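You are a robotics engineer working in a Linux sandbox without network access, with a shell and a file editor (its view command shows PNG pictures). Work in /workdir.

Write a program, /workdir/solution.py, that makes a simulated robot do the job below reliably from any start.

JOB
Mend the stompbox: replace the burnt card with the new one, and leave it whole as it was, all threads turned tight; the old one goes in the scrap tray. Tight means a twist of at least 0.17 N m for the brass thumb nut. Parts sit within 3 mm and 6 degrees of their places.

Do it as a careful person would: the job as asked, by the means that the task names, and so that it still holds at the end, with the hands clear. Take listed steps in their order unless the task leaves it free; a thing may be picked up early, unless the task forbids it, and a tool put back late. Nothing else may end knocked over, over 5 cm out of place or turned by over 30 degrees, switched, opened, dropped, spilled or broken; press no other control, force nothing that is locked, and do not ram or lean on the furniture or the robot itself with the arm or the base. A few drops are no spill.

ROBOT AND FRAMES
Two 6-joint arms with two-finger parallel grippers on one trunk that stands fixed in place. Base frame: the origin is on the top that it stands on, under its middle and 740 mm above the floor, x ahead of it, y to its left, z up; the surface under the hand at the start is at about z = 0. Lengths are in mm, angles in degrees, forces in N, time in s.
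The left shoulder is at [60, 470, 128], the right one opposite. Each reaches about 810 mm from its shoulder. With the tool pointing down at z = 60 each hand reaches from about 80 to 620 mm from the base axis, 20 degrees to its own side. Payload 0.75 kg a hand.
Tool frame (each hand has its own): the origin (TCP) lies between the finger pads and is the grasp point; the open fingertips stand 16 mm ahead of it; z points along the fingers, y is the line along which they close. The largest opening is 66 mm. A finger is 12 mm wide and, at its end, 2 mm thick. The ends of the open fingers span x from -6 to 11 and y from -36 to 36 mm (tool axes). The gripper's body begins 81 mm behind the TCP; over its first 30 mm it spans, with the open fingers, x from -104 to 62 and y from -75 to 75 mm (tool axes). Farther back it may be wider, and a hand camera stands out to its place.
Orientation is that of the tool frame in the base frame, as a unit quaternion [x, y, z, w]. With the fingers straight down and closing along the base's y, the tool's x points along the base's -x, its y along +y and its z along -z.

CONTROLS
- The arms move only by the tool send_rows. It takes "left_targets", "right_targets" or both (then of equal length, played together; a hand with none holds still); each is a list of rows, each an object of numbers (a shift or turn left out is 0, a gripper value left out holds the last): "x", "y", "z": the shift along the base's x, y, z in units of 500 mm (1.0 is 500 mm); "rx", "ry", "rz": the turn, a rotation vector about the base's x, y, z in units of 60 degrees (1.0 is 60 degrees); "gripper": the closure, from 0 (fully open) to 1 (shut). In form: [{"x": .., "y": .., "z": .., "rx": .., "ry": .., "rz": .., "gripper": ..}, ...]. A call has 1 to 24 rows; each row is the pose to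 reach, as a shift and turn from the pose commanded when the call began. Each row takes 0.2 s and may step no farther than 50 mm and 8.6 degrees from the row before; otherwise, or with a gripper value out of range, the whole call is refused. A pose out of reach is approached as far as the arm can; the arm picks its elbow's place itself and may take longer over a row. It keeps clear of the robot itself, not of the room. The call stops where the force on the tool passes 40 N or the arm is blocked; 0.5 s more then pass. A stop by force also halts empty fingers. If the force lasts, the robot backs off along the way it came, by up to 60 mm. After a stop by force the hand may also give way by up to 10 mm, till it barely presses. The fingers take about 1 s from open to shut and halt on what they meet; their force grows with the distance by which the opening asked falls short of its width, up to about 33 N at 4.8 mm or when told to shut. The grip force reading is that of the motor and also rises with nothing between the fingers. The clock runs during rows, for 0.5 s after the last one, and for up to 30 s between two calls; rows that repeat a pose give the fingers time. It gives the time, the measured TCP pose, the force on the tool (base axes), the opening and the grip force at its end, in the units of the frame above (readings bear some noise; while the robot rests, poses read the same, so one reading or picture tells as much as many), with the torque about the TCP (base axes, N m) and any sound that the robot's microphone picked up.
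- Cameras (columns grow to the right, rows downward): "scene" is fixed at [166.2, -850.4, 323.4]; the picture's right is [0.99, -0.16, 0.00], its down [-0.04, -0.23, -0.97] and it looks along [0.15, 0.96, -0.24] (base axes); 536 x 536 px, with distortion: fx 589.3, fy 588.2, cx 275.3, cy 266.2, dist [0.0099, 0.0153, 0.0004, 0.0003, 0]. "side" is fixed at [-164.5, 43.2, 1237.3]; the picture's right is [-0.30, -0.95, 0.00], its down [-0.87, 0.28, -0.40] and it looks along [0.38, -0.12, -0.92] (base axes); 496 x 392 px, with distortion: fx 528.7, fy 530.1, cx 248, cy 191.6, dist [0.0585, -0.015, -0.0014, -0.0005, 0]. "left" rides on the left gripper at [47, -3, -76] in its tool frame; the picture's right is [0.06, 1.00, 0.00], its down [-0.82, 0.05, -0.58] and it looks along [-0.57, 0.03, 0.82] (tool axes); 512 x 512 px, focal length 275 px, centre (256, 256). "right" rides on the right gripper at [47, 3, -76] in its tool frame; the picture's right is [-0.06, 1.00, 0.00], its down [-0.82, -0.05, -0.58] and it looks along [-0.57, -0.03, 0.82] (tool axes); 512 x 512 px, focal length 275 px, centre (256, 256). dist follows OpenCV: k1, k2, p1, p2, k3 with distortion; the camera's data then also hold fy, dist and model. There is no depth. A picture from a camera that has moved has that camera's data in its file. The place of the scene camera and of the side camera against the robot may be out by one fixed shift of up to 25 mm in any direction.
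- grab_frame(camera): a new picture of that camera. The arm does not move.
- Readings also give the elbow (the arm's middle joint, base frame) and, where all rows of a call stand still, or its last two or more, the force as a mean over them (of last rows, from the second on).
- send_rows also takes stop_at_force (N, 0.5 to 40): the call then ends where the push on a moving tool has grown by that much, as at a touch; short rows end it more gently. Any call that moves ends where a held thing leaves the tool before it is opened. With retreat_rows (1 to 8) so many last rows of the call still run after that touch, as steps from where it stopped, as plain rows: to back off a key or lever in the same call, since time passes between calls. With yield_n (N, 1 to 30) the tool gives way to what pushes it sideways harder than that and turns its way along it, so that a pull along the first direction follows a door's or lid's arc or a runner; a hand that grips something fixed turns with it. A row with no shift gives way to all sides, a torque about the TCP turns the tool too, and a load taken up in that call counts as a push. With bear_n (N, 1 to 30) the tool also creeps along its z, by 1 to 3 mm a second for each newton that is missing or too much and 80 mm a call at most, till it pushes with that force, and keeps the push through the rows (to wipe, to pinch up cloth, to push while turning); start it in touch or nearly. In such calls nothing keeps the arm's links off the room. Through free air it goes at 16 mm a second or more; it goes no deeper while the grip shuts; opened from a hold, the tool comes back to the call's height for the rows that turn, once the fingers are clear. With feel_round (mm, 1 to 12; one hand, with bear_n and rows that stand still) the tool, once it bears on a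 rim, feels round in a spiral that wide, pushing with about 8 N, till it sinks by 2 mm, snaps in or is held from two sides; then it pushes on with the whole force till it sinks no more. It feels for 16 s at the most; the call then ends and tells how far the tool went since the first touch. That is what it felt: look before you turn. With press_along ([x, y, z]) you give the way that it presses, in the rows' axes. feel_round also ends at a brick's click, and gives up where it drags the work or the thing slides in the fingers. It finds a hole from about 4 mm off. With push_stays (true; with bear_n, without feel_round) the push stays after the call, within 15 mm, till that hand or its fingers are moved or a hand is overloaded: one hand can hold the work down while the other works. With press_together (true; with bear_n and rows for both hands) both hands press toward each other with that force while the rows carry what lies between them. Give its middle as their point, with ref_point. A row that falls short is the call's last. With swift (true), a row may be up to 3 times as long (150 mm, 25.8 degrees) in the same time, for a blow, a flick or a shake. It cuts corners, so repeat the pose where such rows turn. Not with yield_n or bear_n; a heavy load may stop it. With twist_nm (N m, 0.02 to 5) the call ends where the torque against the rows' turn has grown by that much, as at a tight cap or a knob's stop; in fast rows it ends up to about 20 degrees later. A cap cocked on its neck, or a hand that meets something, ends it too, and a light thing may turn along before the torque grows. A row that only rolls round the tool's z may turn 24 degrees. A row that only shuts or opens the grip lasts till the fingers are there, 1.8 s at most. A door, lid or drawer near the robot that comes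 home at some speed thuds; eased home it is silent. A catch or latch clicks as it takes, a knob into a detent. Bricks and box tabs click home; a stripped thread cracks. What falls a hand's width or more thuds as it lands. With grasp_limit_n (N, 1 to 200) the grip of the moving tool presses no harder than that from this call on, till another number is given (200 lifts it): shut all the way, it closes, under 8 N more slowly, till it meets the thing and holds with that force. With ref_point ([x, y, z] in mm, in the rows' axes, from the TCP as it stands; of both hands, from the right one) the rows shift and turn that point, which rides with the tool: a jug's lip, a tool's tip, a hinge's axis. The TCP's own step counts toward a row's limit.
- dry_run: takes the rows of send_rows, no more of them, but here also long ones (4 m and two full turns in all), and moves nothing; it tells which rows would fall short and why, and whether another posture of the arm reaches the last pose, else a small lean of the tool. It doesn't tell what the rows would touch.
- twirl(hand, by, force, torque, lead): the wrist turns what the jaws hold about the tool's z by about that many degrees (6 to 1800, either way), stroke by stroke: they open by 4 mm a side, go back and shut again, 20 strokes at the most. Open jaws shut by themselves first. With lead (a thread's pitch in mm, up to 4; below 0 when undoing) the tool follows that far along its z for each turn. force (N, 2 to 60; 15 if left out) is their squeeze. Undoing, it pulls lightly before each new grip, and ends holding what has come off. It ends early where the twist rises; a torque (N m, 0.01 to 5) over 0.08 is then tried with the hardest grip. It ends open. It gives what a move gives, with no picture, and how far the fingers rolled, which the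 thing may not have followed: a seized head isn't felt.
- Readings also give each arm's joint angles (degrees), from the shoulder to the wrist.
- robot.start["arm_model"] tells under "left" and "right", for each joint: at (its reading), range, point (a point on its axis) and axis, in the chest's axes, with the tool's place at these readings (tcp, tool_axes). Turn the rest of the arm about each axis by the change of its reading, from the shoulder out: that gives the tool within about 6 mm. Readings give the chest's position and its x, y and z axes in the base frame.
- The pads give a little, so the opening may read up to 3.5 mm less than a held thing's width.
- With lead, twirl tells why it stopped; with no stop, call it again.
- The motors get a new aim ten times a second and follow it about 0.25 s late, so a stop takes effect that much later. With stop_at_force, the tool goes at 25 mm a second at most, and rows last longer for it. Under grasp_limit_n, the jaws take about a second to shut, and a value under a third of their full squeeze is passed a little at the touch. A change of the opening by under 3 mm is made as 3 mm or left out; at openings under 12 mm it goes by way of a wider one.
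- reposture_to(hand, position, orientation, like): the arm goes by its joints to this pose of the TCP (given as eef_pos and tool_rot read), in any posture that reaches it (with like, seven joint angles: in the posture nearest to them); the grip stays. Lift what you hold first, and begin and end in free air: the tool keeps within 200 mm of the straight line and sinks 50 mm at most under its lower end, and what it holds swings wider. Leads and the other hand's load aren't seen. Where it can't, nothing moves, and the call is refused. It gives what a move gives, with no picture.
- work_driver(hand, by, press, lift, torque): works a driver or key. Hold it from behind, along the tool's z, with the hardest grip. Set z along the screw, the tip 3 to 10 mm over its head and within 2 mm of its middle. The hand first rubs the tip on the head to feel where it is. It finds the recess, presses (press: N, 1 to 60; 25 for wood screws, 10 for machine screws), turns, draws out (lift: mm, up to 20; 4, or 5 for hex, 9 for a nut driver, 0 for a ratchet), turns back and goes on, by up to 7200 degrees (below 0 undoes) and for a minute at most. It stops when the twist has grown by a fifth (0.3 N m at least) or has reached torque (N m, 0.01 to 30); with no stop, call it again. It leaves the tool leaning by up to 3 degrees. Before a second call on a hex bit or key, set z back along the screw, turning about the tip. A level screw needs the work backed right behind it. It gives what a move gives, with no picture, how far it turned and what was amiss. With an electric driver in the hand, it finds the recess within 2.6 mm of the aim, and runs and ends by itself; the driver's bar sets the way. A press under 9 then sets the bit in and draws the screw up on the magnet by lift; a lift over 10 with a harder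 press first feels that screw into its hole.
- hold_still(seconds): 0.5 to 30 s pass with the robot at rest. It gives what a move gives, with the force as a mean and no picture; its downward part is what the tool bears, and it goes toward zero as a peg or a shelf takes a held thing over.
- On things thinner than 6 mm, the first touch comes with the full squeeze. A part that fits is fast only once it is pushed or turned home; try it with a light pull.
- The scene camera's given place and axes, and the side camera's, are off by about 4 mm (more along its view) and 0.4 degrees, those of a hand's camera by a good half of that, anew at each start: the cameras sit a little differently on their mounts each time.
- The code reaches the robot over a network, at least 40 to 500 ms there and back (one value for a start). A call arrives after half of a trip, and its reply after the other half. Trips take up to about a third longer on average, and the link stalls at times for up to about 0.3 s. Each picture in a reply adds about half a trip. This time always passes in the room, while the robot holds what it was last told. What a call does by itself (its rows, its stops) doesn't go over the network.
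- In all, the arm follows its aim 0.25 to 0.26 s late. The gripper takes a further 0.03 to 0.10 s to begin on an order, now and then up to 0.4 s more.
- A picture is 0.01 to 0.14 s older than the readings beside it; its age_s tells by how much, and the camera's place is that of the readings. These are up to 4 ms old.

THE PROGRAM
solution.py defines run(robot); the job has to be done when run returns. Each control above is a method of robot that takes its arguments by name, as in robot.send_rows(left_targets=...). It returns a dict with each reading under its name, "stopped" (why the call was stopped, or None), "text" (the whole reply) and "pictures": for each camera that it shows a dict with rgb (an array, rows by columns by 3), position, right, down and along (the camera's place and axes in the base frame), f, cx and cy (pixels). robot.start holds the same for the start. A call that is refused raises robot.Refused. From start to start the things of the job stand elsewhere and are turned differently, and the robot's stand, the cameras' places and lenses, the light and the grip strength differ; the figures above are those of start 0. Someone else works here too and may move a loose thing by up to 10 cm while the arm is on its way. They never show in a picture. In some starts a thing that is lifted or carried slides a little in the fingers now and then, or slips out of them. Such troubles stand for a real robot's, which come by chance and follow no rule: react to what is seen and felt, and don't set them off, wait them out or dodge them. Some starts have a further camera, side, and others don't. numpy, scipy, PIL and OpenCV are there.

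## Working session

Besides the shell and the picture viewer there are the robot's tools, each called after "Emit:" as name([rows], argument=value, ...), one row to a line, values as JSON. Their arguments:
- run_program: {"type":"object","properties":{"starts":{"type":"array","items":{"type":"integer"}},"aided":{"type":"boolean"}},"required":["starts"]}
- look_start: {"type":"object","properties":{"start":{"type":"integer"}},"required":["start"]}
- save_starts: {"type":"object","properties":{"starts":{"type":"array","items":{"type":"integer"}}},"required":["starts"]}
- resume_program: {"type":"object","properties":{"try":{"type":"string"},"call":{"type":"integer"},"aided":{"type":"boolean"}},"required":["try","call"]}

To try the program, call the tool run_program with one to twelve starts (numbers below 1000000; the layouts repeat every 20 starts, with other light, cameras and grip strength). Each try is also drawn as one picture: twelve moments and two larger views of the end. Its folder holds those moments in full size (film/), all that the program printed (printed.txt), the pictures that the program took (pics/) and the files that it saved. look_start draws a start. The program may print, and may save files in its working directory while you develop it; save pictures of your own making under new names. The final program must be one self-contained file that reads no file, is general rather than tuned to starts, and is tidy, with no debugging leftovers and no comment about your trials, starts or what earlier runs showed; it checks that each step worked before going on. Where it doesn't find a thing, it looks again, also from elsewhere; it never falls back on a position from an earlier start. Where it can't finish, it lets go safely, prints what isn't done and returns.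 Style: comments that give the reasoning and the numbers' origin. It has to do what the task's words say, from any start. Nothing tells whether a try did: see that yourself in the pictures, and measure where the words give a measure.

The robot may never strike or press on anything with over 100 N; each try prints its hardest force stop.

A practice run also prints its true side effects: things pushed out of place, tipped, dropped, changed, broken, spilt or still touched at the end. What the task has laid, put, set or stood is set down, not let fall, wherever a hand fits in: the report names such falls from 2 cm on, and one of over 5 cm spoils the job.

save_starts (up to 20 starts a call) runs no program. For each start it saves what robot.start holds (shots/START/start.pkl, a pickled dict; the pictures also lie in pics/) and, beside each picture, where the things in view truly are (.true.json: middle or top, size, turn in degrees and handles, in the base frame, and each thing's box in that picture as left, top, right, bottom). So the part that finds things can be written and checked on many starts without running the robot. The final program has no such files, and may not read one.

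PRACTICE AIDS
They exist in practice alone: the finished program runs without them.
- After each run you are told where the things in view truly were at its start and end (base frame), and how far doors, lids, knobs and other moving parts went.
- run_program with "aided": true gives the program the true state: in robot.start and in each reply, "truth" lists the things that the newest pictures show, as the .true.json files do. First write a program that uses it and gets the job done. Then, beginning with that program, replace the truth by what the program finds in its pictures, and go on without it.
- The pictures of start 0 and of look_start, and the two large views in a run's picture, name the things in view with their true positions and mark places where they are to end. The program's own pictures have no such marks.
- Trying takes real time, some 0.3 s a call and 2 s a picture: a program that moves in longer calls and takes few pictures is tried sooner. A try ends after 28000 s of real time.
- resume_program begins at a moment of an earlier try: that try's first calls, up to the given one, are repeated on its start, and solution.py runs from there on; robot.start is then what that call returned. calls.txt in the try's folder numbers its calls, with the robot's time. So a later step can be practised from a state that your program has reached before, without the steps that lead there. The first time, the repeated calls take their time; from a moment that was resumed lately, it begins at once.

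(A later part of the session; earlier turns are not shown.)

```bash
cd /workdir && cmp solution.py bak/solution_final_072.py && echo same && wc -l solution.py && python -c "import ast;ast.parse(open('solution.py').read());print('parses')" && ls runs | tail -15 && cat runs/072_start302/printed.txt | tail -60
```

```text
same
1920 solution.py
parses
071_start285
071_start286
071_start289
072_start292
072_start293
072_start294
072_start295
072_start296
072_start297
072_start298
072_start299
072_start300
072_start301
072_start302
072_start303
Setback: the cover slipped out of the fingers.
Setback: the cover slipped out of the fingers.
Setback: the cover doesn't stand where it was set down.
Setback: the cover doesn't stand where it was set down.
Setback: the cover slipped out of the fingers.
Setback: the thumb nut was lost from sight.
The stompbox is mended.
```

View /workdir/runs/072_start302/film.png

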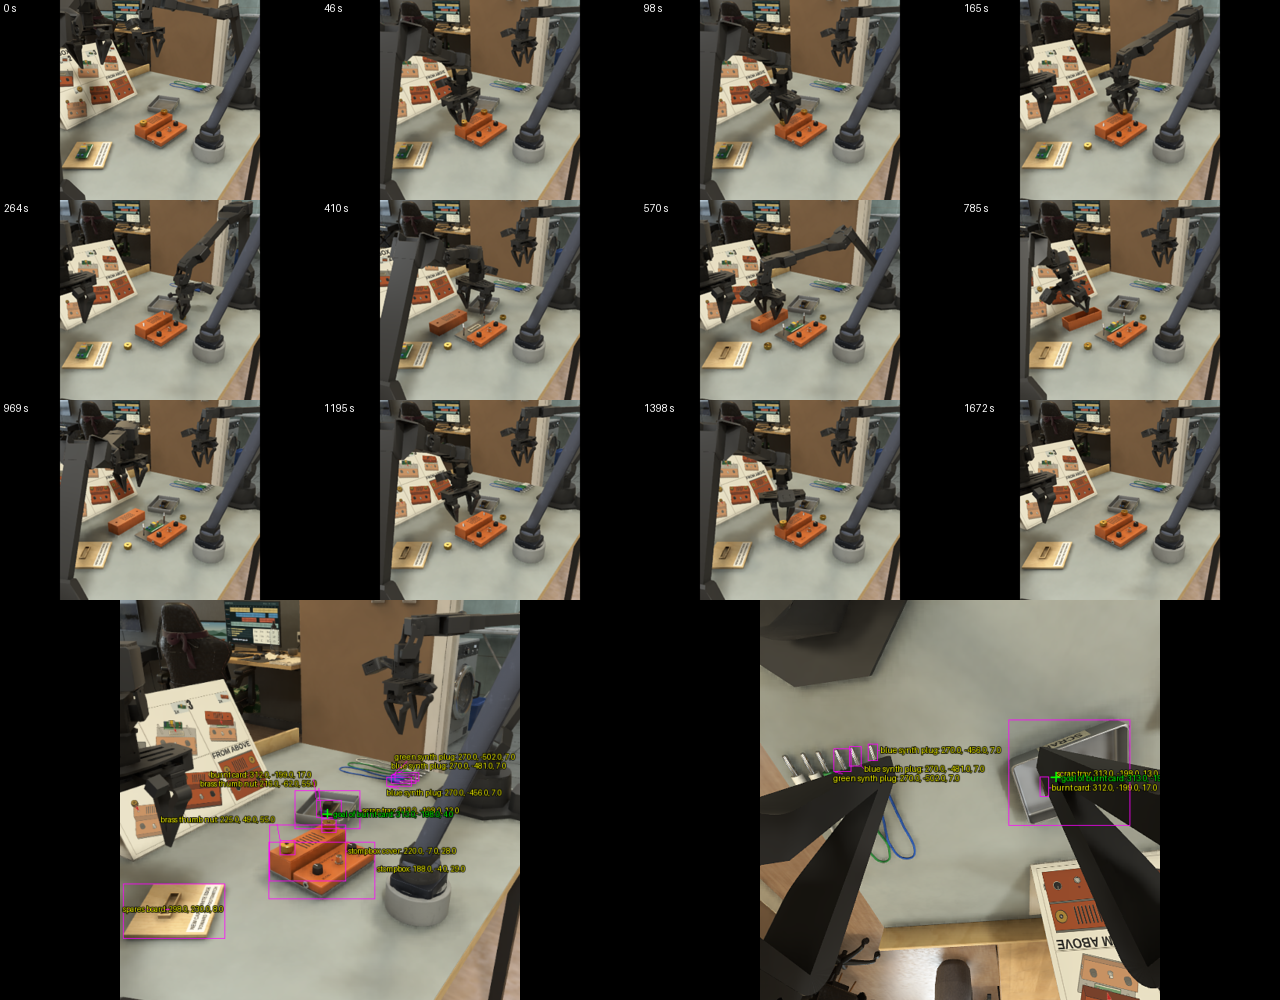

